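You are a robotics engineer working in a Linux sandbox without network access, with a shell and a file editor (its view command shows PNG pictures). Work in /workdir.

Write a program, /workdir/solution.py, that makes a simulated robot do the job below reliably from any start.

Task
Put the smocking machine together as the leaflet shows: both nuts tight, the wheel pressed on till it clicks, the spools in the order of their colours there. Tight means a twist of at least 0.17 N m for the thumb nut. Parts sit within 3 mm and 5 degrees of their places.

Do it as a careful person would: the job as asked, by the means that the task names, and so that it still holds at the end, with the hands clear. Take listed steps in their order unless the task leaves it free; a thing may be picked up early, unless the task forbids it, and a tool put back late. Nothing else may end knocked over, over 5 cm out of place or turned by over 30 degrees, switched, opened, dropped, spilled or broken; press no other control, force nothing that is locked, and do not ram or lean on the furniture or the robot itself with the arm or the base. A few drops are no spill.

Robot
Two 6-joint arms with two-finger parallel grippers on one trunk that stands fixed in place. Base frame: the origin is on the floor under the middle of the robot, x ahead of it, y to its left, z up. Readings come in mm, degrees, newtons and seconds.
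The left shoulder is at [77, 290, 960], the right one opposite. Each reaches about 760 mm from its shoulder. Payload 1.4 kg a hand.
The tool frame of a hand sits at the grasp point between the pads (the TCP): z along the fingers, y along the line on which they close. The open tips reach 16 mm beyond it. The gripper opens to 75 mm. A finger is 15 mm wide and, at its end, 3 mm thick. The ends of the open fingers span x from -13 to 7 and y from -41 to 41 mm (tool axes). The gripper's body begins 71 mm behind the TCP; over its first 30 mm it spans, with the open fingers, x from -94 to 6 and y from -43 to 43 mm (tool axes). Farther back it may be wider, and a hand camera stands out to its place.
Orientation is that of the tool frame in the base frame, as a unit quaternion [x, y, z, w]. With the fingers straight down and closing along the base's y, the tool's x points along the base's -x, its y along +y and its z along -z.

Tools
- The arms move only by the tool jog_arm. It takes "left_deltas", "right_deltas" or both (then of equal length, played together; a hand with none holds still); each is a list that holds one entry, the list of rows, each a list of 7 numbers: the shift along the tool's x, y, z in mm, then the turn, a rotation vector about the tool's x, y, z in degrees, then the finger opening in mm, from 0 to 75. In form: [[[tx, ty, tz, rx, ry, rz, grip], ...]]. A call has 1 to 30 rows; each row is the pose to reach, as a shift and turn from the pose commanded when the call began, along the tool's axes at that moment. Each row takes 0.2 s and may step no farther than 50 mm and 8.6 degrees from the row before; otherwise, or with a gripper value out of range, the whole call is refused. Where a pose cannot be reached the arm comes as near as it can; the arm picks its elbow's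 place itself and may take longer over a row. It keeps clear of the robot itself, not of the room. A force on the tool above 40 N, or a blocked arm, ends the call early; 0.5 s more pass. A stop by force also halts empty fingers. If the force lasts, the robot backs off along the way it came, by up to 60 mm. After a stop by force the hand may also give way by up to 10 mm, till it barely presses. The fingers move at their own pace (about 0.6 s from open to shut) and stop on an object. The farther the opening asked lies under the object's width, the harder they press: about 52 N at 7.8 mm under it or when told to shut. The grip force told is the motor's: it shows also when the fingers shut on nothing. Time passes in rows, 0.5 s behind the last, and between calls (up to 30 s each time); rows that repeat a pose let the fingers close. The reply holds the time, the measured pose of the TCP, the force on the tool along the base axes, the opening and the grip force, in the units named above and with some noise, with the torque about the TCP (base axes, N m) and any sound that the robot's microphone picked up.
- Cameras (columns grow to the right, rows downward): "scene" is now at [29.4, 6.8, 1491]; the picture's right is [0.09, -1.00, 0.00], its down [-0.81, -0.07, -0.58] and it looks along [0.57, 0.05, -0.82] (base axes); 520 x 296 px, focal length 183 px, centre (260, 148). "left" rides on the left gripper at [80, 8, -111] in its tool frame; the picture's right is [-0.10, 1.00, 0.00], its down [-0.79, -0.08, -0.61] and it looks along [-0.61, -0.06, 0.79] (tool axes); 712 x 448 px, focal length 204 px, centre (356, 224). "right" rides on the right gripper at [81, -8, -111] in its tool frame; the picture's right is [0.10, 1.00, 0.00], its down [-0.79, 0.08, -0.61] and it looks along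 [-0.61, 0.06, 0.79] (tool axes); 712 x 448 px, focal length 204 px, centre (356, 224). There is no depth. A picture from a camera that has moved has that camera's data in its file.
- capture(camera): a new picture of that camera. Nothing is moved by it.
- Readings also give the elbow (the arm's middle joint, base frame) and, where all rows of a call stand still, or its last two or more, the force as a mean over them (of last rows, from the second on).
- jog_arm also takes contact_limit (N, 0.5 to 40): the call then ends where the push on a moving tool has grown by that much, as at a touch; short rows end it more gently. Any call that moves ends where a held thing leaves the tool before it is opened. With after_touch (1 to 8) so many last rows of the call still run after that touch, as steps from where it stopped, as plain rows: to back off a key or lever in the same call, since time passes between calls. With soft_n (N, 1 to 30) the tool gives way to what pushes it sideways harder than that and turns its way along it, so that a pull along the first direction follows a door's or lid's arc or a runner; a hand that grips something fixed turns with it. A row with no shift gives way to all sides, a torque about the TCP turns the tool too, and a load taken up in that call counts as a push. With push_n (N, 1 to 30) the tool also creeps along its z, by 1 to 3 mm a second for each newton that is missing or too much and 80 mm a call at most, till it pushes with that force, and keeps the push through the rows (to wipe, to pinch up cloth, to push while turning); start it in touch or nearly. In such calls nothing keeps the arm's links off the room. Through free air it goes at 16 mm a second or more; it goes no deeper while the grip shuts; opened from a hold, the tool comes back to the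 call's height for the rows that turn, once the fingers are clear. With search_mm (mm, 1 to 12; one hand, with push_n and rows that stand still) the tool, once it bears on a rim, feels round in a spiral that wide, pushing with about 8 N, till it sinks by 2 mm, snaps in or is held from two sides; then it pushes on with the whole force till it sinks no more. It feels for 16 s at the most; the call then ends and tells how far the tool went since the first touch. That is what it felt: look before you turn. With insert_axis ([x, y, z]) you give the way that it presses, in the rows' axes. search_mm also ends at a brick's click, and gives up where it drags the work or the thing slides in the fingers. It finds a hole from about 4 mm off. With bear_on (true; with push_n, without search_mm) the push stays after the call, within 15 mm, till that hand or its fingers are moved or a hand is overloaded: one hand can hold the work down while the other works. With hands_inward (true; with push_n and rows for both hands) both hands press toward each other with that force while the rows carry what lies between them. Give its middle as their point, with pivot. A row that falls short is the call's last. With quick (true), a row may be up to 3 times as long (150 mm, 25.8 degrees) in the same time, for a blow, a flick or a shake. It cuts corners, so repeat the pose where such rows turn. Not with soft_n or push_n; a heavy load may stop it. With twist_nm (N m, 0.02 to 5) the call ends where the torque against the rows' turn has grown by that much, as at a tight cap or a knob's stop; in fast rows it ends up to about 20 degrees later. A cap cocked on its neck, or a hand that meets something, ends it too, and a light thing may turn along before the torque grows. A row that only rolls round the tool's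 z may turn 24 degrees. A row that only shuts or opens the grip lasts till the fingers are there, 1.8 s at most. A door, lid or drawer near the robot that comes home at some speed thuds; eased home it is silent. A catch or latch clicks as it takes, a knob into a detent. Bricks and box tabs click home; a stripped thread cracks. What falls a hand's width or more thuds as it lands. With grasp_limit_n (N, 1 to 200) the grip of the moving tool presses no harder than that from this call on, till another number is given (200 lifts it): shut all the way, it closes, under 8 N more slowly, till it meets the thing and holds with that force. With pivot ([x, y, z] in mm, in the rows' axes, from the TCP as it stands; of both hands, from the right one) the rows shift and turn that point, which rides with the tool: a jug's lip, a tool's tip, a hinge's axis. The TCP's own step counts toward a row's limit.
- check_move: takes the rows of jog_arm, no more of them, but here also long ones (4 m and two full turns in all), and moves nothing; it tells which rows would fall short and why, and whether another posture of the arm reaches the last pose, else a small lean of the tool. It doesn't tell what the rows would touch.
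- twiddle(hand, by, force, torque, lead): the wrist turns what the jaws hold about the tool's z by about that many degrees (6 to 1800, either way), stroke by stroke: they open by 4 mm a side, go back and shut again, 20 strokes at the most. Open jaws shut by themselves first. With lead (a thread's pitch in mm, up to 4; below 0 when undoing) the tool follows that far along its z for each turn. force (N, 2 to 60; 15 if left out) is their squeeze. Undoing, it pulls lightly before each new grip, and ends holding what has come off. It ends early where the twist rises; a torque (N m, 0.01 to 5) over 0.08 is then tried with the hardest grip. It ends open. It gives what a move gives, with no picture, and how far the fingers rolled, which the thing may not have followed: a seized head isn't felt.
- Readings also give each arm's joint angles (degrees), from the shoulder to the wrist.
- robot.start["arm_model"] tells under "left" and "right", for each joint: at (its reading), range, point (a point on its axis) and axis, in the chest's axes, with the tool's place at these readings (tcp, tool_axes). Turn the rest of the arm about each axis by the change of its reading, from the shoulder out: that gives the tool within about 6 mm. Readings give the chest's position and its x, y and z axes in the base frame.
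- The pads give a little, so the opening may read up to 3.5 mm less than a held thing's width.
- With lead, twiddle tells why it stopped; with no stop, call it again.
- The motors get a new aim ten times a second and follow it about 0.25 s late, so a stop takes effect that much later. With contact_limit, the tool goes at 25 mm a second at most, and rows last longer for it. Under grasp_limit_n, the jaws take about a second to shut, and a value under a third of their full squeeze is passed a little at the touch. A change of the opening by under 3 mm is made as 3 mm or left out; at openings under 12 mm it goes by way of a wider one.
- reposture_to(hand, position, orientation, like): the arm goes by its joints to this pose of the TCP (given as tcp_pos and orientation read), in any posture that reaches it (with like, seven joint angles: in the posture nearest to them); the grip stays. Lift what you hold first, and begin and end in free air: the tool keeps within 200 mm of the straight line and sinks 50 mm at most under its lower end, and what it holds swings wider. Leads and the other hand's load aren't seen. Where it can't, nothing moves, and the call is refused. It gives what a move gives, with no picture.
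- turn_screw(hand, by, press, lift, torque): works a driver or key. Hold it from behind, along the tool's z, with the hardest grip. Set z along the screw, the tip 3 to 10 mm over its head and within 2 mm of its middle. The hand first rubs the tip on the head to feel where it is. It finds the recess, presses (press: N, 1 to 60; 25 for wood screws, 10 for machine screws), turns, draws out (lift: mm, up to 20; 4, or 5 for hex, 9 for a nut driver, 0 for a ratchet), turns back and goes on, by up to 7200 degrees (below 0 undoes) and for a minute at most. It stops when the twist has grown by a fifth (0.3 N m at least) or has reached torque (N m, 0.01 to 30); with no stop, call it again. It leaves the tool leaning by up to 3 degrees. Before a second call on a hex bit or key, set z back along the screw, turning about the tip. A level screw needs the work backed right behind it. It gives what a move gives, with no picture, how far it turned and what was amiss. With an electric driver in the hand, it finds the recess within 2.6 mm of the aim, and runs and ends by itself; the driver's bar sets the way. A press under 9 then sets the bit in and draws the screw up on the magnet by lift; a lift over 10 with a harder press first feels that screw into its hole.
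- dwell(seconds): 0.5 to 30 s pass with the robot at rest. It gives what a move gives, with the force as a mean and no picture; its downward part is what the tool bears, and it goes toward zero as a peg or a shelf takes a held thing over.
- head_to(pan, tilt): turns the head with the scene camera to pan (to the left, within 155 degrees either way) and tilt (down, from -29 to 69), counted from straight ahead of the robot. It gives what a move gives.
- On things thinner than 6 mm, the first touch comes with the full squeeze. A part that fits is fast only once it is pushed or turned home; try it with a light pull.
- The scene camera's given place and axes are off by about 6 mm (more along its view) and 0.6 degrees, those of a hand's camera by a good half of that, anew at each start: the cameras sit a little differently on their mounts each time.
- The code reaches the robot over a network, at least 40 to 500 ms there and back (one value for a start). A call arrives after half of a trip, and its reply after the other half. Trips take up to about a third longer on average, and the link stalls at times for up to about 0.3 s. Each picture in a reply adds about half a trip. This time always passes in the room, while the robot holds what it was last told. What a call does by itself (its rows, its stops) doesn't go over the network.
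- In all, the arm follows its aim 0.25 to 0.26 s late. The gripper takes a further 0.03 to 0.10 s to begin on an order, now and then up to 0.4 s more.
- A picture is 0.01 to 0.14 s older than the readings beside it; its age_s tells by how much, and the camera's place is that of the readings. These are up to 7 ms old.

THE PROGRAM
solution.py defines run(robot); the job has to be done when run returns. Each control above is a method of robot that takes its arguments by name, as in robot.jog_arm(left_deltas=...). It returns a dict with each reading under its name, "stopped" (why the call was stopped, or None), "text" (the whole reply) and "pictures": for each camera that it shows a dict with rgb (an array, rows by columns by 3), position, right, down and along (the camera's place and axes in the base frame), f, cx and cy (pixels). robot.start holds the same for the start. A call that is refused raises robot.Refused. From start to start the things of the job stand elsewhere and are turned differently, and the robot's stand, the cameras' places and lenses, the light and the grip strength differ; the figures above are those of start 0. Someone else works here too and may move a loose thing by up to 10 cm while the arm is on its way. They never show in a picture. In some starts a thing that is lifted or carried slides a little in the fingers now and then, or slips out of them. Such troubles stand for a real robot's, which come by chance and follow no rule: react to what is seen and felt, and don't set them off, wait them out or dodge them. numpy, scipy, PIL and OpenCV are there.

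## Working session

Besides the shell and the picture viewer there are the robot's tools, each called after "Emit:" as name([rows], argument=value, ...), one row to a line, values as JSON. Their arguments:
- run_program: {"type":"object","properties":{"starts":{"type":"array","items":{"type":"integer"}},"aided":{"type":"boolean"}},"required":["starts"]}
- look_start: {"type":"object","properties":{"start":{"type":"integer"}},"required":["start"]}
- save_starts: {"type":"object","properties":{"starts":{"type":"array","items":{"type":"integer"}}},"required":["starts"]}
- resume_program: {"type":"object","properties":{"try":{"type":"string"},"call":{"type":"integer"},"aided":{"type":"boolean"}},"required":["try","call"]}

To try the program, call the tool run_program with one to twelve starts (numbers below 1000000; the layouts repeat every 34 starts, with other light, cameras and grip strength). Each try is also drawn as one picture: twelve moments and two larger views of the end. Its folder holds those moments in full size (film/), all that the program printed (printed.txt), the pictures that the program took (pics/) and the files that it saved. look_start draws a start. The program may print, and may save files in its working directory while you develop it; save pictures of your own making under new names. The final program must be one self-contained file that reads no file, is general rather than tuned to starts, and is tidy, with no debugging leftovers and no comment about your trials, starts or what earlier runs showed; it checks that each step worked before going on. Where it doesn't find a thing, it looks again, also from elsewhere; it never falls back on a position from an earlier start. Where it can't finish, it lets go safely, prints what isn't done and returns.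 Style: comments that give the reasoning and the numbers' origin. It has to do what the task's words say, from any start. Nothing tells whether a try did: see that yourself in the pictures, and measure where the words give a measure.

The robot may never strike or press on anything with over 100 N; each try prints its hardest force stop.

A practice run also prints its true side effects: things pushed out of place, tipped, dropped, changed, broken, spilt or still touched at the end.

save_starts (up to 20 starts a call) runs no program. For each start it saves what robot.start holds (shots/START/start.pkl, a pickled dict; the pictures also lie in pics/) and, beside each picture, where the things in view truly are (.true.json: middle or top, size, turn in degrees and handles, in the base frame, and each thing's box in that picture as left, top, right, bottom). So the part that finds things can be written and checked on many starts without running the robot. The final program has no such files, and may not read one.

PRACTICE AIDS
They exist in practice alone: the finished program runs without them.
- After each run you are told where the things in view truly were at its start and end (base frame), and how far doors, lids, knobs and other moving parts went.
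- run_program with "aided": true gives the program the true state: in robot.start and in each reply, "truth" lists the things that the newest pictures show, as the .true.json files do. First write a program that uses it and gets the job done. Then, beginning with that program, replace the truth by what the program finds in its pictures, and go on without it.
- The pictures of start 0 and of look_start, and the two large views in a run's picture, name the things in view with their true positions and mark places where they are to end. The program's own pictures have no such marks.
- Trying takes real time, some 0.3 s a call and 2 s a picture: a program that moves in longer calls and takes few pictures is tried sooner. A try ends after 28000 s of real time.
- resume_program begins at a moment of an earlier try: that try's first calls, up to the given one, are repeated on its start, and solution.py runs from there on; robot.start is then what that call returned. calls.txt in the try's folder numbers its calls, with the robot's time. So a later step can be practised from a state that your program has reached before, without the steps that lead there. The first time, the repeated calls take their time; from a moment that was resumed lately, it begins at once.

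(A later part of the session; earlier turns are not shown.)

```bash
cd /workdir && cat src/c_shape.py src/f_board.py src/f_hand.py src/h_leaflet.py
```

```text
from a_geom import *
# ----------------------------------------------------------------------------
# Shapes: the edges that a camera can see, and convex solids that hide them
# ----------------------------------------------------------------------------


class Solid:
    """A convex body, kept as its corners and its faces' planes."""

    def __init__(self, corners):
        self.corners = np.asarray(corners, float)
        self.planes = np.unique(ConvexHull(self.corners).equations.round(6), axis=0)
        self.middle = (self.corners.min(0) + self.corners.max(0)) / 2
        self.radius = np.linalg.norm(self.corners - self.middle, axis=1).max()

    def hides(self, points, eye):
        """Which points lie behind this body, seen from eye. It is thinned so as not to hide its own edges."""
        ray = eye - points
        t = np.clip(((self.middle - points) * ray).sum(1) / (ray * ray).sum(1), 0, 1)
        near = np.flatnonzero(((points + t[:, None] * ray - self.middle) ** 2).sum(1) < self.radius ** 2)
        hidden = np.zeros(len(points), bool)
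        if len(near):
            height = points[near] @ self.planes[:, :3].T + self.planes[:, 3] + 0.12
            rate = ray[near] @ self.planes[:, :3].T
            t = -height / np.where(np.abs(rate) < 1e-9, 1e-9, rate)
            enter = np.where(rate <= -1e-9, t, 0).max(1).clip(0, None)
            hidden[near] = enter < np.where(rate > -1e-9, t, 1).min(1).clip(None, 1)
        return hidden

    def cloud(self, pitch):
        """Points all over the surface, about `pitch` apart."""
        points = []
        for a, b, c in self.corners[ConvexHull(self.corners).simplices]:
            count = int(2 * max(norm(b - a), norm(c - a), norm(c - b)) / pitch) + 1
            u, v = np.array(np.triu_indices(count + 1))[..., None] / count
            points.append(a + v * (b - a) + u * (c - b))
        points = np.vstack([self.corners] + points)
        return points[np.unique(np.floor(points / pitch), axis=0, return_index=True)[1]]


def box_corners(lo, hi):
    return np.array(list(itertools.product(*zip(lo, hi))), float)


def circle(centre, axis, radius, count):
    """Points and tangents of a circle round a coordinate axis."""
    u, v = np.roll(axis, 1), np.roll(axis, 2)
    a = (np.arange(count)[:, None] + 0.5) * 2 * np.pi / count
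    return centre + radius * (np.cos(a) * u + np.sin(a) * v), np.cos(a) * v - np.sin(a) * u


class Shape:
    """A thing's edges as rows of: point, tangent, length, and a radius where the row is the axis of a round
    side, whose outline depends on the eye."""

    def __init__(self, pitch=1.0):
        self.pitch = pitch
        self.rows = np.zeros((0, 8))
        self.solids = []

    def line(self, a, b, radius=0.0):
        a, b = np.asarray(a, float), np.asarray(b, float)
        count = max(2, int(round(norm(b - a) / self.pitch)))
        t = (np.arange(count)[:, None] + 0.5) / count
        rest = np.tile(np.r_[unit(b - a), norm(b - a) / count, radius], (count, 1))
        self.rows = np.vstack([self.rows, np.hstack([a + t * (b - a), rest])])

    def loop(self, corners):
        for a, b in zip(corners, np.roll(corners, 1, axis=0)):
            self.line(a, b)

    def rectangle(self, x0, x1, y0, y1, z):
        self.loop([(x0, y0, z), (x1, y0, z), (x1, y1, z), (x0, y1, z)])

    def rim(self, centre, axis, radius):
        count = max(12, int(round(2 * np.pi * radius / self.pitch)))
        rest = np.tile([2 * np.pi * radius / count, 0], (count, 1))
        self.rows = np.vstack([self.rows, np.hstack([*circle(np.asarray(centre), axis, radius, count), rest])])

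    def box(self, lo, hi, edges=True):
        corners = box_corners(lo, hi)
        self.solids.append(Solid(corners))
        for a, b in itertools.combinations(corners, 2):
            if edges and np.count_nonzero(a - b) == 1:
                self.line(a, b)

    def prism(self, outline, y0, y1):
        """The edges of an outline in x and z, drawn out along y."""
        for y in (y0, y1):
            self.loop([(x, y, z) for x, z in outline])
        for x, z in outline:
            self.line((x, y0, z), (x, y1, z))

    def rod(self, centre, axis, radius, start, end, rims=(True, True)):
        ends = [np.asarray(centre) + axis * start, np.asarray(centre) + axis * end]
        self.solids.append(Solid(np.vstack([circle(e, axis, radius, 16)[0] for e in ends])))
        self.line(*ends, radius)
        self.line(*ends, -radius)
        for e, drawn in zip(ends, rims):
            if drawn:
                self.rim(e, axis, radius)

    def add(self, shape, T):
        rows = shape.rows
        self.rows = np.vstack([self.rows, np.c_[apply(T, rows[:, :3]), rows[:, 3:6] @ T[:3, :3].T, rows[:, 6:]]])
        self.solids += [Solid(apply(T, solid.corners)) for solid in shape.solids]

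    def edges(self, eye):
        """Points, tangents and lengths of all edges for an eye in the shape's frame, hidden ones too."""
        point, tangent, radius = self.rows[:, :3], self.rows[:, 3:6], self.rows[:, 7:]
        out = eye - point
        out -= tangent * (out * tangent).sum(1, keepdims=True)
        sine = np.clip(np.abs(radius) / np.maximum(np.linalg.norm(out, axis=1, keepdims=True), 1e-6), 0, 1)
        out = unit(out)
        point = point + radius * np.sqrt(1 - sine ** 2) * np.cross(tangent, out) + np.abs(radius) * sine * out
        return point, tangent, self.rows[:, 6]

    def hides(self, points, eye):
        hidden = np.zeros(len(points), bool)
        for solid in self.solids:
            hidden |= solid.hides(points, eye)
        return hidden

    def corners(self):
        return np.vstack([s.corners for s in self.solids])

    def cloud(self, pitch):
        return np.vstack([s.cloud(pitch) for s in self.solids])
from e_find import *
# ----------------------------------------------------------------------------
# Finding the board, and the machine's base on it
# ----------------------------------------------------------------------------


def find_board(view):
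    """The board's pose in the robot's base frame from a scene picture, or None. The machine's green base is the
    greenest patch of that size at table height in front of the robot; the edges then give the exact place."""
    x, y = np.meshgrid(np.arange(200, 850, 4.0), np.arange(-600, 600, 4.0), indexing="ij")
    uv = view.project(np.stack([x, y, np.full_like(x, BASE)], -1))[0]
    green = np.clip(-sample(view.tone, uv)[..., 1], 0, 0.3) * view.inside(uv)
    inner, outer = cv2.blur(green, (50, 35)), cv2.blur(green, (70, 55))
    best = np.unravel_index((1.5 * inner - outer).argmax(), x.shape)
    guess, board = pose((x[best], y[best], 0)), board_shape()
    board.add(base_shape(), np.eye(4))
    information = belief((25, 25, 0.1), (0.01, 0.01, 10))
    fits = [fit_thing([view], board, guess @ pose(R=rot(Z, yaw)), guess, information, spreads=(3, 2, 1.4, 1)) for yaw in (0, -7, 7, -14, 14)]
    fit = max(fits, key=lambda f: f.found)
    trace("board", fit.T[:3, 3], rotvec(fit.T), "%.2f" % fit.share)  # DEV
    return fit.T if fit.share > 0.3 else None


def follow_base(view, world, others):
    """Measures the base, with all that is fitted to it, in a located view, for the work may push it about; if it is
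    not near its last place, looks for it within 12 cm. Returns whether it is seen well."""
    shape, T = Shape(), world.base[1]
    for part, at in world.machine():
        shape.add(part, inv(T) @ at)

    def fit_from(start):
        return fit_thing([view], shape, start, start, belief((3, 3, 0.01), (0.001, 0.001, 2)), others, (4, 2.5, 1.5, 1, 0.8))

    near = sharpness(view, apply(T, box_corners((-50, -80, BASE), (50, 80, BASE)))).max() > 0.75
    others = others + [world.board]
    fit = fit_from(T)
    if near and fit.visible > 350 and fit.share < 0.5:
        points, tangents, lengths = shape.edges(apply(inv(T), view.T[:3, 3]))
        some = np.flatnonzero(~shape.hides(points, apply(inv(T), view.T[:3, 3])))
        some = some[::len(some) // 300 + 1]
        steps = np.array(list(itertools.product(range(-120, 121, 5), range(-120, 121, 5), [0], [0], [0], range(-24, 25, 4))), float)
        poses = np.array([nudge(T, step) for step in steps])
        scores = np.concatenate([view.match(apply(P, points[some]), tangents[some] @ P[:, :3, :3].swapaxes(1, 2), lengths[some], 3)
                                 for P in np.array_split(poses, 40)])
        other = max((fit_from(poses[k]) for k in distinct(scores, steps, 9, 5)), key=lambda f: f.found)
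        if other.share > max(fit.share + 0.12, 0.45) and other.found > fit.found:  # the row of pins also fits one pin farther on
            fit = other
    step = gap(fit.T, T)
    seen = fit.found > 250 and fit.share > 0.36
    if near: trace("  base %.2f %d" % (fit.share, fit.found), step[[0, 1, 5]], gap(fit.T, np.eye(4))[[0, 1, 5]])  # DEV
    moved = norm(step * [1, 1, 0, 0, 0, 1.7])  # about what its corners have gone; under 0.6 mm is scatter
    if near and seen and moved > 0.6:
        world.move_base(fit.T)
    return seen and (near or moved < 2)
from f_board import *
from b_joints import *
# ----------------------------------------------------------------------------
# The hand's own shape, in the tool frame, as one hand's camera shows the other hand
# ----------------------------------------------------------------------------

FULL_OPENING = 75.0
TIP, TIP_FRONT, TIP_REAR = 16.0, 7.5, -4.0
# A finger is a wedge. For each level z: its front and rear edge (x), and its inner and outer face (y, from the pad).
FINGER = [(TIP, TIP_FRONT, TIP_REAR, 0, 2.5), (-14, 8, -35, 0.5, 7), (-36, 8.5, -62, 2, 16), (-52, 9, -90, 2.5, 22),
          (-70, 9, -90, 2.5, 22)]
# The two outlines of a finger that its own camera sees against the table.
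FINGER_OUTLINES = [[(7.78, 1.89, 14.13), (8.03, 6.86, -14.26), (8.35, 12.25, -28), (8.67, 21.7, -51.6)],
                   [(-2.83, -0.12, 15), (-17.12, -0.04, 0), (-34.77, 1.15, -20)], [(-2.83, 0.3, 16.13), (-2.83, 1.5, 16.13)]]


def finger_solids(opening, sides=(1, -1), fatter=0.0):
    return [Solid([(x, side * (opening / 2 + y), z + fatter) for z, front, rear, inner, outer in levels
                   for x in (front + fatter, rear - fatter) for y in (inner - fatter, outer + fatter)])
            for side in sides for levels in zip(FINGER, FINGER[1:])]


def body_solids():
    return [Solid(box_corners((-94, -50, -85), (8, 50, -60))), Solid(box_corners((-76, -32, -200), (-12, 32, -85)))]


def hand_screen(opening):
    """What the hand hides from its camera, with a rim for the picture's blur."""
    shape = Shape()
    shape.solids = finger_solids(opening, fatter=0.7) + body_solids()
    return shape


def finger_outlines(opening):
    shape = Shape()
    for side, outline in itertools.product((1, -1), FINGER_OUTLINES):
        corners = (np.array(outline) + Y * opening / 2) * [1, side, 1]
        for a, b in zip(corners, corners[1:]):
            shape.line(a, b)
    return shape


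class HandCloud:
    """Points on the hand for clearance checks: dense on the fingertips, which work within a millimetre or two
    of other things, and sparse on the rest, which keeps well away."""

    def __init__(self):
        tip, *root = finger_solids(0, (1,))
        housing = apply(pose((80, 0, -110), rot(Y, -37.5)), box_corners((-23, -32, -26), (23, 32, 2)))
        strut = box_corners((-12, -16, -130), (75, 16, -118))
        rest = body_solids() + [Solid(housing), Solid(strut)]
        self.fine = tip.cloud(2.5), np.vstack([s.cloud(7.0) for s in root]), np.vstack([s.cloud(12.0) for s in rest])
        self.rough = tip.corners, np.vstack([s.corners for s in root]), np.vstack([s.corners for s in rest])

    def points(self, opening, rough=False):
        tip, root, rest = self.rough if rough else self.fine
        return [np.vstack([p + Y * opening / 2, (p + Y * opening / 2) * [1, -1, 1]]) for p in (tip, root)] + [rest]

    def clearance(self, relief, T, opening, rough=False, wider=0):
        """Spare height of the hand at one pose or many; 0 is the least that is worked with. A rough check takes
        the corners only: quick, and right wherever it finds no room."""
        margins = ((1, 1.0), (3, 3.0), (8, 6.0))  # sideways and below: for the tips, the fingers' roots, the rest
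        return np.min([relief.clearance(apply(T, points), beside + wider) - below
                       for points, (beside, below) in zip(self.points(opening, rough), margins)], axis=0)


HAND_CLOUD = HandCloud()
from g_arm import *
# ----------------------------------------------------------------------------
# The leaflet
# ----------------------------------------------------------------------------

LEAFLET = leaflet_shape()
DRAWN_THREADS = np.linspace((-63.7, 43.3), (-8.1, 25.5), 5)  # the spools in its drawing of the finished machine


def find_leaflet(view):
    """The leaflet's pose from a picture that shows all of it somewhere behind the board, or None."""
    poses = np.array([pose((x, y, TABLE), rot(Z, yaw)) for yaw in range(-36, 37, 3) for x in range(140, 380, 5) for y in range(-350, 300, 5)])
    points, tangents = LEAFLET.rows[::6, :3], LEAFLET.rows[::6, 3:6]
    scores = np.concatenate([view.match(apply(T, points), tangents @ T[:, :3, :3].swapaxes(1, 2), LEAFLET.rows[::6, 6], 1.5)
                             for T in np.array_split(poses, 50)])
    fits = [fit_thing([view], LEAFLET, poses[k], poses[k], belief((10, 10, 2), (0.5, 0.5, 3)), spreads=(2, 1.4, 1, 0.8))
            for k in distinct(scores, poses[:, :3, 3], 12, 4)]
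    fit = max(fits, key=lambda f: f.found)
    trace("leaflet", fit.T[:3, 3], rotvec(fit.T), "%.2f" % fit.share)  # DEV
    return fit.T if fit.share > 0.5 else None


def drawn_colours(view, T):
    """The threads' colours in the drawing on the leaflet at T, from the left and against its paper, or None if the
    view does not show them."""
    fit = fit_thing([view], LEAFLET, T, T, belief(2, 0.5), spreads=(2, 1.4, 1, 0.8))
    spread = np.mgrid[-2:2.1:0.5, -2:2.1:0.5].reshape(2, -1).T
    dabs = [apply(fit.T, on_leaflet(places)) for places in [spread * 3 + (-70, 70)] + list(spread + DRAWN_THREADS[:, None])]
    trace("drawing", "%.2f" % fit.share, gap(fit.T, T), sharpness(view, np.vstack(dabs)).min(), view.hidden(np.vstack(dabs), []).any())  # DEV
    if fit.share < 0.45 or sharpness(view, np.vstack(dabs)).min() < 0.45 or view.hidden(np.vstack(dabs), []).any():
        return None
    paper, *threads = [np.median(shade(view, points), axis=0) for points in dabs]
    return np.array(threads) - paper


def match_colours(drawn, seen):
    """For each drawn colour the number of the seen one that it is. Print and thread differ in shade, so each set
    is first centred and scaled by itself, in brightness (which counts least) and two colour differences."""
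    def standard(colours):
        x = np.array(colours) @ [[0.3, 1, 0.5], [0.5, -1, 0.5], [0.2, 0, -1]]
        x = np.tanh((x - np.median(x, axis=0)) / [0.6, 0.25, 0.25])
        return (x - x.mean(0)) / x.std(0) * [0.3, 1, 1]

    drawn, seen = standard(drawn), standard(seen)
    trace("colours", np.sort([((drawn - seen[list(o)]) ** 2).sum() for o in itertools.permutations(range(5))])[:3])  # DEV
    return min(itertools.permutations(range(len(seen))), key=lambda order: ((drawn - seen[list(order)]) ** 2).sum())
```

```bash
cd /workdir && cat src/d_parts.py
```

```text
from c_shape import *
# ----------------------------------------------------------------------------
# The kit, as measured in close pictures. All places are in the board's frame: its origin is under the middle of
# the machine's base, x runs away from the robot, y to the left, and z is the height over the floor
# ----------------------------------------------------------------------------

TABLE, MAT, BASE = 740.0, 749.1, 765.0  # heights of the three surfaces
BOARD = np.array([[-190.0, -400.0], [130.0, 400.0]])
SLOT_X, SLOT_Y = 25.0, 85.0  # middles of the base's two slots
PIN_X, PIN_Y, PIN_TOP = -47.0, (80.0, 40.0, 0.0, -40.0, -80.0), 787.0  # the spools' pins, from the left
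CHEEK_FOOT = 753.0  # height of a seated cheek's bottom
CHEEK_HEIGHT, CHEEK_SLOT, STUD_X, STUD_TOP = 67.0, 28.0, 16.5, 84.5  # in the cheek's own frame
JOURNAL, SHOULDER = 6.0, 99.0  # a roller's bearing radius, and where the drive roller steps down for the wheel
LYING = rot(X, 90)  # lays a round part's axis (its z) along -y


def slot(shape, x, y, top):
    """A slot for a cheek."""
    shape.rectangle(x - 25.5, x + 25.5, y - 6.4, y + 6.4, top)
    shape.box((x - 25.5, y - 6.4, top - 1), (x + 25.5, y + 6.4, top - 0.5), edges=False)


def board_shape():
    s = Shape(2.5)
    s.box((*BOARD[0], TABLE), (*BOARD[1], MAT), edges=False)
    s.rectangle(-185.1, 124.9, -395.1, 395.1, MAT)
    s.box((10, 180, MAT), (90, 320, 760.9))  # the cheeks' rack
    s.box((-155, -340, MAT), (-95.2, -300, 758.9))  # the wheel's stand
    for side in (1, -1):
        slot(s, 50, 250 + side * 35, 760.9)
        s.box((-13.5, side * 83 - 255, MAT), (83.5, side * 83 - 245, 767))  # the rollers' cradle
    s.pitch = 1.0
    for y in PIN_Y:
        s.rod((-130, 200 + 1.25 * y, 0), Z, 1.9, MAT, 761.2, (False, True))  # pegs for spare spools
    return s


def base_shape():
    s = Shape(2.5)
    s.box((-70, -100, MAT), (70, 100, BASE))
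    for side in (1, -1):
        slot(s, SLOT_X, side * SLOT_Y, BASE)
    s.pitch = 1.0
    for y in PIN_Y:
        s.rod((PIN_X, y, 0), Z, 2.4, BASE, PIN_TOP, (False, True))
    return s


def leaflet_shape():
    """The leaflet on its easel. The origin is under the middle of its lower edge, at the table's height."""
    s = Shape(4.0)
    s.loop(on_leaflet([(-210, 0), (210, 0), (210, 300), (-210, 300)]))
    s.pitch = 1.5
    s.line(*on_leaflet([(-76, 33), (-6, 11.5)]))  # the base in the drawing of the finished machine
    s.line(*on_leaflet([(-6, 11.5), (15, 29.5)]))
    s.solids.append(Solid(np.vstack([on_leaflet([(-210, 300), (210, 300), (-210, 0), (210, 0)]), box_corners((0, -210, 0), (193, 210, 1))])))
    return s


def on_leaflet(places):
    """Points of the leaflet, given in mm to the right and up from the middle of its lower edge. It leans by 30 degrees."""
    return np.asarray(places, float) @ [-Y, rot(Y, 30) @ Z] + Z * 5.4


def cheek_shape():
    s, top, low = Shape(), CHEEK_HEIGHT - 0.2, CHEEK_SLOT - 0.2
    s.prism([(-24.8, 0), (24.8, 0), (24.8, top), (6.4, top), (6.4, low), (-6.4, low), (-6.4, top), (-24.8, top)], -5.9, 5.9)
    for x0, x1, z in ((-24.8, -6.4, top), (6.4, 24.8, top), (-24.8, 24.8, low)):
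        s.box((x0, -5.9, 0), (x1, 5.9, z), edges=False)
    s.rod((STUD_X, 0, 0), Z, 2.9, top, STUD_TOP)
    s.rod((-STUD_X, 0, 0), Z, 2.65, top, 74.7)
    return s


def roller_shape(drive):
    s = Shape(1.5)
    s.rod(0 * Z, Z, 12.65, -73, 73)
    s.rod(0 * Z, Z, 5.9, -94, -73, (True, False))
    s.rod(0 * Z, Z, 5.9, 73, SHOULDER if drive else 94, (False, True))
    if drive:
        s.rod(0 * Z, Z, 3.8, SHOULDER, 112.3, (False, True))
    return s


def block_shape():
    s = Shape(0.7)
    s.box((-10.9, 7, -7), (10.9, 9.4, 7))
    s.box((-10.9, -9.4, -7), (10.9, -7, 7))
    s.box((-5.8, -7, -7), (5.8, 7, 7))
    return s


def strap_shape():
    s = Shape(0.7)
    s.box((-24.85, -7.2, -4.35), (24.85, 7.2, 4.35))
    for x, z in itertools.product((STUD_X, -STUD_X), (4.35, -4.35)):
        s.rim((x, 0, z), Z, 3.5)
    return s


def nut_shape():
    s = Shape(0.7)
    s.rod(0 * Z, Z, 12.3, -1.8, 6.7)
    s.rod(0 * Z, Z, 6.0, -6.7, -1.8, (True, False))
    for z in (6.7, -6.7):
        s.rim(z * Z, Z, 3.5)
    return s


def wheel_shape():
    s = Shape()
    s.rod(0 * Z, Z, 21.9, -7.1, 7.1)
    s.rim(-7.4 * Z, Z, 4.2)
    return s


def spool_shape():
    s = Shape(0.7)
    s.rod(0 * Z, Z, 11.1, -14.3, 14.3, (False, False))
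    for z in (15, -15):
        s.rod(0 * Z, Z, 11.8, *sorted((z, z * 14.3 / 15)))
        s.rim(z * Z, Z, 3.5)
    return s


class Kind:
    """A sort of part.
    grips: closing axis, point between the pads, width, how far the tips may reach past that point (best first), cost;
    rests: the axes that point up when it lies still, the usual one first;
    flips: the axes about which half a turn leaves it the same, as any turn about z does for a round part;
    weight in N."""

    def __init__(self, name, shape, grips, rests, flips=(), round_part=False, weight=0.2):
        self.name, self.shape, self.round, self.weight = name, shape, round_part, weight
        self.rests = [swing(up, Z) for up in rests]
        self.flips = [np.eye(3)] + [rot(axis, 180) for axis in flips]
        spins = [rot(Z, a) for a in range(0, 360, 10)] if round_part else [np.eye(3)]
        self.alike = np.array([pose(R=flip @ spin) for flip in self.flips for spin in spins])
        self.corners, self.cloud = np.vstack([shape.corners() @ spin for spin in spins[:3]]), shape.cloud(3.0)
        grasps = []  # the tool's pose in the part's frame, coming from all round each closing axis
        for axis, point, width, depths, cost in grips:
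            for y, angle, depth in itertools.product((axis, -axis), range(0, 360, 5), depths):
                z = rot(axis, angle) @ np.roll(axis, 1)
                T = pose(point, np.c_[np.cross(y, z), y, z]) @ pose(Z * depth - TIP_MIDDLE)
                grasps.append((T, width, cost + 0.25 * abs(depths[0] - depth)))
        self.grasps, self.widths, self.costs = map(np.array, zip(*grasps))
        Kind.known[name] = self  # DEV

    known = {}  # DEV
    def __reduce__(self): return (kind_named, (self.name,))  # DEV

    def resting(self, R, x, y, level):
        """Its pose when it is turned by R and its lowest point is at that level."""
        return pose((x, y, level - (self.corners @ R[2]).min()), R)

    def upright(self, T):
        """Whether at the pose T it lies the usual way up."""
        return ((T @ self.alike)[:, 2, :3] @ self.rests[0][2]).max() > 0.99


def kind_named(name): return Kind.known[name]  # DEV
TIP_MIDDLE = np.array([1.75, 0, 16])  # the middle of the fingers' end edge, in the tool frame
CHEEK = Kind("cheek", cheek_shape(), [(Y, (-14, 0, 52), 12.0, (10,), 0), (X, (0, 0, 55), 49.6, (6, 3, 0), 4)],
             (Z, Y, -Y, X, -X), weight=0.8)
DRIVE_ROLLER = Kind("drive roller", roller_shape(True), [(X, (0, 0, 0), 25.3, (9, 6, 4), 0)], (X,), (), True, 3.0)
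TOP_ROLLER = Kind("top roller", roller_shape(False), [(X, (0, 0, 0), 25.3, (9, 6, 4), 0)], (X,), (X,), True, 3.0)
# Blocks and straps go in right beside a roller's end, whose crest the fingers pass best if they hold them off the middle.
BLOCK = Kind("bearing block", block_shape(), [(Y, (0, 0, 0), 19.0, (3, 1, -1, -2, -3), 0), (Y, (5, 0, 0), 19.0, (2, 0, -1, -2), 0.5),
                                              (X, (0, 0, 0), 21.8, (3, 1, -1), 4), (Z, (0, 0, 0), 14.0, (3, 1, -1), 4)], (Z, X, Y), (X, Y, Z))
STRAP = Kind("top strap", strap_shape(), [(Y, (0, 0, 0), 14.5, (2, 0), 0), (Y, (15, 0, 0), 14.5, (2, 1, 0, -1), 0.5),
                                          (X, (0, 0, 0), 49.7, (2, 0, -1), 4), (Z, (0, 0, 0), 8.7, (3, 1), 4)], (Z, Y), (X, Y, Z))
NUT = Kind("thumb nut", nut_shape(), [(X, (0, 0, 2.5), 24.6, (5, 3, 1), 0), (Z, (0, 0, 0), 13.4, (3, 1), 4)], (Z, X, -Z), (), True)
WHEEL = Kind("hand wheel", wheel_shape(), [(X, (0, 0, 0), 44.0, (5, 3, 1), 0)], (X, Z, -Z), (), True, 0.3)
SPOOL = Kind("spool", spool_shape(), [(X, (0, 0, 0), 23.0, (4, 1, -2), 0)], (Z, X), (X,), True)
ROLLERS = (DRIVE_ROLLER, TOP_ROLLER)
PARTS = {CHEEK: 2, DRIVE_ROLLER: 1, BLOCK: 2, TOP_ROLLER: 1, STRAP: 2, NUT: 2, WHEEL: 1, SPOOL: 5}
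# How a part sits in the board's rack, cradle or stand. Whether it is there is for the pictures to tell.
HOLDERS = [(CHEEK, pose((50, 215, 751))), (CHEEK, pose((50, 285, 751))), (DRIVE_ROLLER, pose((0, -250, 766.8), LYING)),
           (TOP_ROLLER, pose((70, -250, 766.8), LYING)), (WHEEL, pose((-123.5, -320, 773.1), LYING))]


class Thing:
    """One part and where it is believed to be; if it is lost, where it was seen last, or None."""

    def __init__(self, kind):
        self.kind, self.T, self.colour = kind, None, None
        self.lost, self.held, self.fitted, self.leaning = True, False, False, False
        self.missed = []  # the tool's poses at which the fingers did not get hold of it

    @property
    def body(self):
        return self.kind.shape, self.T


class Relief:
    """The height of whatever stands on the table, on a grid of 1 mm. The hands come from above, so a pose that
    clears this can also be reached straight down."""

    LOW, SIZE = np.array([-620.0, -850.0]), np.array([980, 1800])

    def __init__(self, bodies, under=None):
        self.heights = np.full(self.SIZE, TABLE, np.float32) if under is None else under.heights.copy()
        self.widened = {}
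        for shape, T in bodies:
            for solid in shape.solids:
                cells = self.cells(apply(T, solid.corners))
                (i0, j0), (i1, j1) = cells.min(0), cells.max(0) + 1
                x, y = np.ogrid[i0:i1, j0:j1]
                top, bottom = np.inf, -np.inf
                for *normal, offset in solid.planes @ inv(T):
                    level = -(normal[0] * (x + self.LOW[0]) + normal[1] * (y + self.LOW[1]) + offset)
                    if normal[2] > -1e-5:
                        top = np.minimum(top, level / max(normal[2], 1e-5))
                    else:
                        bottom = np.maximum(bottom, level / normal[2])
                patch = self.heights[i0:i1, j0:j1]
                patch[:] = np.where(top >= bottom, np.maximum(patch, top), patch)

    def cells(self, points):
        return np.round(points[..., :2] - self.LOW).astype(int).clip(0, self.SIZE - 1)

    def height(self, points, margin):
        """The height of the highest thing within `margin` mm of each point."""
        if margin not in self.widened:
            disc = cv2.getStructuringElement(cv2.MORPH_ELLIPSE, (2 * margin + 1,) * 2)
            self.widened[margin] = cv2.dilate(self.heights, disc)
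        cells = self.cells(points)
        return self.widened[margin][cells[..., 0], cells[..., 1]]

    def clearance(self, points, margin):
        return (points[..., 2] - self.height(points, margin)).min(-1)


class World:
    """The board, the machine's base on it, the parts, and where the robot stands (site: its frame in the board's)."""

    def __init__(self, site):
        self.site = site
        self.board, self.base = (board_shape(), np.eye(4)), (base_shape(), np.eye(4))
        self.things, self.scenery = [Thing(kind) for kind, count in PARTS.items() for _ in range(count)], []
        robot, cloths = Shape(), Shape()
        # The beam that carries the arms, and their shoulders, each with the 34 mm that the robot keeps clear round them.
        robot.box((-100, -420, TABLE), (159, 420, 934), edges=False)
        for side in (1, -1):
            robot.rod((60, 300 * side, 0), Z, 67, TABLE, 1030)
        cloths.box((-230, 660, TABLE), (320, 940, 850), edges=False)  # heaps at the table's left end
        self.ground = Relief([self.board, (robot, site), (cloths, np.eye(4))])

    def machine(self):
        return [self.base] + [t.body for t in self.things if t.fitted and not t.held]

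    def move_base(self, T):
        """The base lies loose on the mat, and takes along what is fitted to it."""
        for thing in self.things:
            if thing.fitted:
                thing.T = T @ inv(self.base[1]) @ thing.T
        self.base = self.base[0], T

    def lost(self):
        return [t for t in self.things if t.lost]

    def loose(self):
        return [t for t in self.things if not (t.fitted or t.held or t.lost)]

    def bodies(self, but=None):
        """All that stands still."""
        return [self.board, self.base] + self.scenery + [t.body for t in self.things if not (t.held or t.lost or t is but)]

    def relief(self, but=None):
        return Relief(self.bodies(but)[1:], self.ground)

    def floors(self):
        """The broad boxes of the board and the base, on which a part can lie: (solid, pose), the lowest first."""
        return [(s, T) for shape, T in (self.board, self.base) for s in shape.solids if np.ptp(s.corners, axis=0)[:2].min() > 45]

    def level(self, points):
        """The height of the floor under each point."""
        level = np.full(np.shape(points)[:-1], TABLE)
        for solid, T in self.floors():
            over = (np.abs(apply(inv(T), points) - solid.middle)[..., :2] < np.ptp(solid.corners, axis=0)[:2] / 2).all(-1)
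            level[over] = solid.corners[:, 2].max()
        return level
```

```bash
cd /workdir && cat src/g_arm.py
```

```text
from f_hand import *
# ----------------------------------------------------------------------------
# An arm that learns its own errors from its camera and allows for its joints' softness and friction
# ----------------------------------------------------------------------------

# Measured on the arm, joint by joint. A link trails its motor's reading by the backlash (degrees, with a scatter) and by
# a share FLEX of the motor's own lag. In all, friction holds it some degrees behind its command, and a load bends it
# away at so many N m for each degree.
BACKLASH = np.array([0.07, 0.0, 0.0, 0.02, 0.07, 0.04])
BACKLASH_SCATTER = np.array([0.07, 0.04, 0.05, 0.1, 0.1, 0.1])
FLEX = np.array([0.28, 0.28, 0.2, 0.04, 0.04, 0.04])
FRICTION = np.array([0.08, 0.28, 0.13, 0.5, 0.45, 0.48])
STIFFNESS = np.array([5.0, 5.0, 5.4, 0.68, 0.18, 0.175])
# How far off the readings may be before any picture: the joints' zeros (degrees), the shoulder's place against the
# board and the fingers' against the wrist (mm and degrees each). They cover the "some millimetres and 2 to 6 degrees"
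# of the robot's description and the error of the scene camera that finds the board.
DOUBT = np.r_[0.5, 1.2, 0.8, 3.5, 1.5, 3.5, 18, 14, 7, 0.5, 1.2, 1.0, 1, 1, 1.5, 0.3, 0.3, 0.3, BACKLASH_SCATTER]
# What is allowed for when a picture does not fit: the board may have been pushed, or the posture is a new one.
JOLT = np.r_[np.full(6, 0.4), 5, 5, 2, 0, 0, 0.5, np.zeros(12)]
VIEW_HEIGHT = 872.0  # with the TCP at this height the fingertips pass 20 mm over the tallest part, found or not
ZEROS, STAND, FINGERS, SLACK = (slice(k, k + 6) for k in range(0, 24, 6))


class Trouble(Exception):
    """A step did not go as it should; the caller looks again and tries anew."""


def jog(aims, **options):
    """One call that commands joint angles row by row, given for one arm or both. Falling short is Trouble."""
    robot = next(iter(aims)).robot
    try:
        reply = robot.jog_arm(**{arm.name + "_deltas": arm.rows(rows) for arm, rows in aims.items()}, **options)
    except robot.Refused as refusal:
        raise Trouble("a move was refused: %s" % refusal) from None
    for why in [arm.moved(reply, rows[-1]) for arm, rows in aims.items()]:
        if why:
            raise Trouble(why)


class Arm:
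    def __init__(self, robot, name):
        self.robot, self.name, self.side = robot, name, 1 if name == "left" else -1
        self.site, self.world = np.eye(4), None
        self.error, self.covariance = np.zeros(24), np.diag(DOUBT ** 2)
        self.read(robot.start)
        self.q, self.play = self.motors.copy(), np.zeros(6)  # the links' angles, and the backlash that is taken up
        self.aim, self.opening = self.q.copy(), FULL_OPENING  # what is commanded
        self.mount = inv(forward(self.side, self.q)) @ View(robot.start["pictures"][name]).told
        self.thing = self.gripped = self.grasp = None  # what is held; its pose in the tool frame, as gripped and as seen last
        self.hold, self.held_width = None, 0.0  # the number of that grasp, and the opening that it gave
        self.load = 0.0  # N of its weight that the arm bears
        self.heard = ""  # the sounds during its calls
        self.free_moves = 0

    def read(self, reply):
        """Joint readings come in tenths of a degree, which is 0.8 mm at the tool; the tool's reading sharpens them."""
        q = np.delete(np.array(reply[self.name + "_joint angles"], float), 2)
        told = pose(reply[self.name + "_tcp_pos"], Rotation.from_quat(reply[self.name + "_orientation"]).as_matrix())
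        J, W = jacobian(self.side, q), belief(0.1, 0.07)
        self.motors = q + np.linalg.solve(J.T @ W @ J + np.eye(6) / 0.04 ** 2, J.T @ W @ gap(told, forward(self.side, q)))
        self.width = reply[self.name + "_gripper_width"]
        self.force = np.array(reply.get(self.name + "_mean force", reply[self.name + "_force"]), float)
        self.moment = np.array(reply[self.name + "_moment"], float)

    # Where the hand truly is

    def frames(self, error):
        at = pose(shoulder(self.side))
        return nudge(self.site @ at, error[STAND]) @ inv(at), nudge(np.eye(4), error[FINGERS])

    def tool(self, q=None, error=None):
        """The tool's true pose in the board's frame at the joint angles q."""
        q, error = self.q if q is None else q, self.error if error is None else error
        stand, fingers = self.frames(error)
        return stand @ forward(self.side, q + error[ZEROS] + error[SLACK]) @ fingers

    def joints(self, T):
        """The joint angles at which the tool truly is at T (one pose or many)."""
        stand, fingers = self.frames(self.error)
        q = backward(self.side, inv(stand) @ T @ inv(fingers))
        return q - self.error[ZEROS] - self.error[SLACK]

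    def camera_slopes(self, error):
        camera = self.tool(error=error) @ self.mount
        return camera, np.array([gap(self.tool(error=error + 0.01 * e) @ self.mount, camera) / 0.01 for e in np.eye(24)]).T

    def picture(self):
        view = View(self.robot.capture(camera=self.name)["pictures"][self.name])
        view.riders = [(hand_screen(self.width), inv(self.mount))]
        return view

    def look(self):
        """Takes a picture, locates its camera by the board, then the machine's base, which lies loose, and then the
        camera again by both. From that it learns its errors (an iterated Kalman filter)."""
        view, world = self.picture(), self.world
        prior, J = self.camera_slopes(self.error)
        unmodelled, others = belief(0.15, 0.04), [t.body for t in world.loose()]
        if self.thing:
            others.append((self.thing.kind.shape, self.tool() @ self.grasp))
        tries = []
        for covariance in (self.covariance, self.covariance + np.diag(JOLT ** 2)):
            information = np.linalg.inv(J @ covariance @ J.T + np.linalg.inv(unmodelled))
            tries.append((locate_camera(view, [world.board], prior, information, others + world.machine()), information, covariance))
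            if tries[0][0].share > 0.72:
                break
        fit, information, covariance = tries[-1] if tries[-1][0].share > 1.1 * tries[0][0].share else tries[0]
        view.T, view.located = fit.T, fit.share > 0.5 and fit.found > 150
        note = "%.2f %d" % (fit.share, fit.found)  # DEV
        view.base_seen = view.located and follow_base(view, world, others)
        if view.base_seen:
            fit = fit_camera([(view, [world.board] + world.machine())], fit.T, prior, information, others, (1.5, 1, 0.8))
        if view.located:
            H = fit.information - information
            H -= H @ np.linalg.solve(H + unmodelled, H)
            error, known = self.error, np.linalg.inv(covariance)
            for _ in range(2):
                camera, J = self.camera_slopes(error)
                error = error + np.linalg.solve(known + J.T @ H @ J, J.T @ H @ gap(fit.T, camera) + known @ (self.error - error))
            self.error, self.covariance = error, np.linalg.inv(known + J.T @ H @ J)
        view.T = fit.T if view.located else prior
        trace("look", self.name, note, "%.2f %d" % (fit.share, fit.found), gap(fit.T, prior))  # DEV
        return view

    def find_mount(self):
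        """The camera may sit several millimetres off its given place, most along its view. The fingers' outlines at
        three openings tell where it is. False if they are not clear."""
        sights = []
        for opening in (FULL_OPENING, 50.0, 25.0):
            self.set_fingers(opening)
            view = self.picture()
            view.riders = []
            sights.append((view, [(finger_outlines(self.width), np.eye(4))]))
        information = belief((2.5, 2.5, 6), 0.35, self.mount)
        starts = [self.mount @ pose(shift) for shift in itertools.product((-3, 3), (0,), (-9, 0, 9))]
        fit = max((fit_camera(sights, T, self.mount, information, spreads=(6, 4, 2.5, 1.5, 1, 0.8)) for T in starts), key=lambda f: f.found)
        trace("mount", self.name, "%.2f" % fit.share, gap(fit.T, self.mount))  # DEV
        self.set_fingers(FULL_OPENING)
        if fit.share > 0.6:
            self.mount = fit.T
        return fit.share > 0.6

    # Moving

    def slopes(self, q, at=0 * Z):
        """The Jacobian in the board's axes for the point `at` of the tool frame."""
        return np.kron(np.eye(2), self.site[:3, :3]) @ jacobian(self.side, q, forward(self.side, q)[:3, :3] @ at)

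    def give(self, q, force, torque=0 * Z, at=0 * Z):
        """How far the command must lie beyond the joints q for the tool to exert this force (N) and torque (N m)."""
        return self.slopes(q, at).T @ np.r_[np.degrees(force) / 1000, torque] / STIFFNESS

    def neutral(self, q):
        """The command under which the joints would rest at q if they had no friction."""
        return q + self.give(q, Z * self.load)

    def rows(self, aims):
        back = inv(forward(self.side, self.aim))
        steps = [back @ forward(self.side, aim) for aim in aims]
        return [[np.r_[T[:3, 3], rotvec(T), self.opening].tolist() for T in steps]]

    def moved(self, reply, aim):
        """Takes note of a call that commanded `aim` last. Returns why it fell short, if it did."""
        before = self.motors
        self.read(reply)
        self.heard += " " + str(reply.get("heard") or "")
        why = reply["stopped"] or next((str(v) for k, v in reply.items() if k.startswith(self.name + " hand out of reach")), None)
        self.aim = np.array(self.motors if why else aim)  # after a stop the robot commands the pose that it has got to
        self.free_moves *= not why
        self.play = np.clip(self.play + self.motors - before, -BACKLASH, BACKLASH)
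        self.q = self.motors - self.play - FLEX * (self.aim - self.motors)
        # What the pictures told of the backlash's scatter fades as the joints move.
        kept = np.r_[np.ones(18), 0.9 * np.exp(-np.abs(self.motors - before) / 0.5)]
        self.error = self.error * kept
        self.covariance = self.covariance * np.outer(kept, kept) + np.diag((1 - kept ** 2) * DOUBT ** 2)
        return why

    def send(self, aims, opening=None, **options):
        self.opening = self.opening if opening is None else float(opening)
        jog({self: aims}, **options)

    def commands(self, path):
        """Commands that make the joints follow the path: each leads its joint by its friction. Also returns how
        far each joint goes on its last way."""
        held, aims, run = self.q.copy(), [], np.zeros(6)
        for q in path:
            moving = (np.abs(q - held) > 0.15 * FRICTION) | ((q - held) * run > 0)
            step = np.where(moving, q - held, 0)
            run = np.where(step * run < 0, step, run + step)
            held = held + step
            aims.append(self.neutral(held) + FRICTION * np.sign(run))
        return aims, run

    def follow(self, path, pace=40.0, opening=None):
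        """Goes along a path of joint angles, easing in and out, at `pace` mm a row at most. Returns how far each
        joint went on its last way."""
        path = np.vstack([self.q, path])
        poses = [forward(self.side, q) for q in path]
        steps = np.array([gap(b, a) for a, b in zip(poses, poses[1:])])
        length = np.maximum(np.linalg.norm(steps[:, :3], axis=1), np.linalg.norm(steps[:, 3:], axis=1) * 40 / 6) / pace
        length = np.r_[0, np.cumsum(length + 1e-6)]
        ends = np.linspace(0, length[-1], int(length[-1] / 17) + 2)
        for start, end in zip(ends, ends[1:]):
            count = int(1.5 * (end - start)) + 3
            t = np.arange(1, count + 1) / count
            along = start + (end - start) * t * t * (3 - 2 * t)
            aims, run = self.commands(np.array([np.interp(along, length, joint) for joint in path.T]).T)
            self.send(aims + aims[-1:], opening)
        return run

    def line(self, T):
        """Joint angles along the straight way from here to the pose T."""
        start = self.tool()
        step = gap(T, start)
        count = int(max(norm(step[:3]) / 4, norm(step[3:]) / 2)) + 1
        path = self.joints(np.array([nudge(start, step * k / count) for k in range(1, count + 1)]))
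        if spare(path, OVERRUN).min() < min(0, spare(self.q, OVERRUN) - 2):
            raise Trouble("the %s arm does not reach there" % self.name)
        return path

    def slide(self, T, pace=8.0, opening=None):
        self.follow(self.line(T), pace, opening)

    def nearly(self, T, at, slack=0.4):
        """Joint angles that bring the tool's point `at` exactly where the pose T has it. The wrist's joints stick
        and then jump by some 0.4 degrees, so they stay as they are if they are that near; the others make up for it."""
        q = self.joints(T)
        q[3:] = np.where(np.abs(q - self.q) < slack, self.q, q)[3:]
        for _ in range(2):
            q[:3] += np.linalg.solve(self.slopes(q, at)[:3, :3], apply(T, at) - apply(self.tool(q), at))
        return q

    def steer(self, T, at=TIP_MIDDLE):
        self.follow([self.nearly(T, at)], 4.0)

    def settle(self, T, tolerance, at=TIP_MIDDLE):
        """Each move scatters anew by a millimetre or two, so this steers until the point `at` is near enough to its
        place in the pose T, getting less strict as it goes on. What two misses have in common is no scatter: either
        the command is not what it is thought to be, or the hand meets something."""
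        before, allowed = 0 * Z, 0 * Z
        for tries in range(9):
            miss = apply(self.tool(), at) - apply(T, at)
            trace("  miss", miss)  # DEV
            if norm(miss) < tolerance * (1 + tries / 6):
                return
            if miss @ before > 5 and norm(allowed) < 10:
                allowed = allowed + (miss + before) / 3
                self.aim[:3] += np.linalg.solve(self.slopes(self.q, at)[:3, :3], (miss + before) / 3)
            before = miss
            self.steer(T, at)
        if norm(apply(self.tool(), at) - apply(T, at)) > tolerance + 3:
            self.free_moves = 0
            raise Trouble("the %s hand does not get to its place" % self.name)

    def set_fingers(self, opening, **options):
        self.send([self.aim] * 3, opening, **options)

    def ease(self):
        """Rows that take the command back to where the joints are, so that the tool presses on nothing."""
        aim = self.neutral(self.q)
        return list(np.linspace(self.aim, aim, 2 + int(np.abs(aim - self.aim).max() / 3))[1:]) + [aim]

    # Travelling

    def raised(self, q, height):
        """Joint angles on the way straight up from q, as far as the joints allow."""
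        poses = np.array([shifted(self.tool(q), Z * h) for h in np.linspace(0, height, int(height / 8) + 2)])
        path = self.joints(poses)
        path[:, 1] -= 0.5 * np.maximum(JOINT_RANGE[2, 0] - path[:, 2], 0)  # a bent elbow lowers the hand
        path = path.clip(*JOINT_RANGE.T)
        path[0] = q
        return path

    def room(self, relief, path, opening, wider):
        """The least spare height of the hand, and of what it holds, along a path."""
        poses = np.array([self.tool(q) for q in path])
        room = HAND_CLOUD.clearance(relief, poses, opening, wider=wider).min()
        if self.thing:
            room = min(room, relief.clearance(apply(poses @ self.grasp, self.thing.kind.cloud), wider).min())
        return room

    def travel(self, goal, opening=None):
        """Goes up, across and down to the joint angles `goal`, no higher than it takes to pass well over all
        things: a part that slips out then does not fall far."""
        relief, widest = self.world.relief(), max(self.opening, opening or 0) if not self.thing else self.width
        low, high = (self.tool(q)[2, 3] for q in (self.q, goal))
        for level in max(min(low, high), VIEW_HEIGHT if self.world.lost() else 0) + np.arange(0, 300, 12):
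            up, down = self.raised(self.q, max(level - low, 0)), self.raised(goal, max(level - high, 0))[::-1]
            across = np.linspace(up[-1], down[0], int(np.abs(down[0] - up[-1]).max() / 1.2) + 2)
            if self.room(relief, across, widest, 12) > 10:
                break
        else:
            raise Trouble("the %s arm finds no free way" % self.name)
        run = self.follow(np.vstack([up, across, down]), 24.0 if self.thing else 40.0, opening)
        self.learn_command(run)

    def learn_command(self, run):
        """Rows count from the commanded pose, which no reading tells. But a joint that has run on in free air trails
        its command by just its friction, so the mean of what is left over is the error of self.aim."""
        more = self.aim - self.neutral(self.q) - FRICTION * np.sign(run)
        self.free_moves += 1
        self.aim = self.aim - np.where(np.abs(run) > 2 * FRICTION + 0.5, more.clip(-2, 2), 0) / min(self.free_moves + 0.5, 16)

    def park(self):
        """Goes high up in front of its own shoulder, out of the other arm's way and of the scene camera's view."""
        goal = backward(self.side, pointing((330, 400 * self.side, 950), 0, 0))
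        if not self.world:
            self.learn_command(self.follow(np.linspace(self.q, goal, 10)))
        elif np.abs(self.q - goal).max() > 8:
            self.travel(goal)
```

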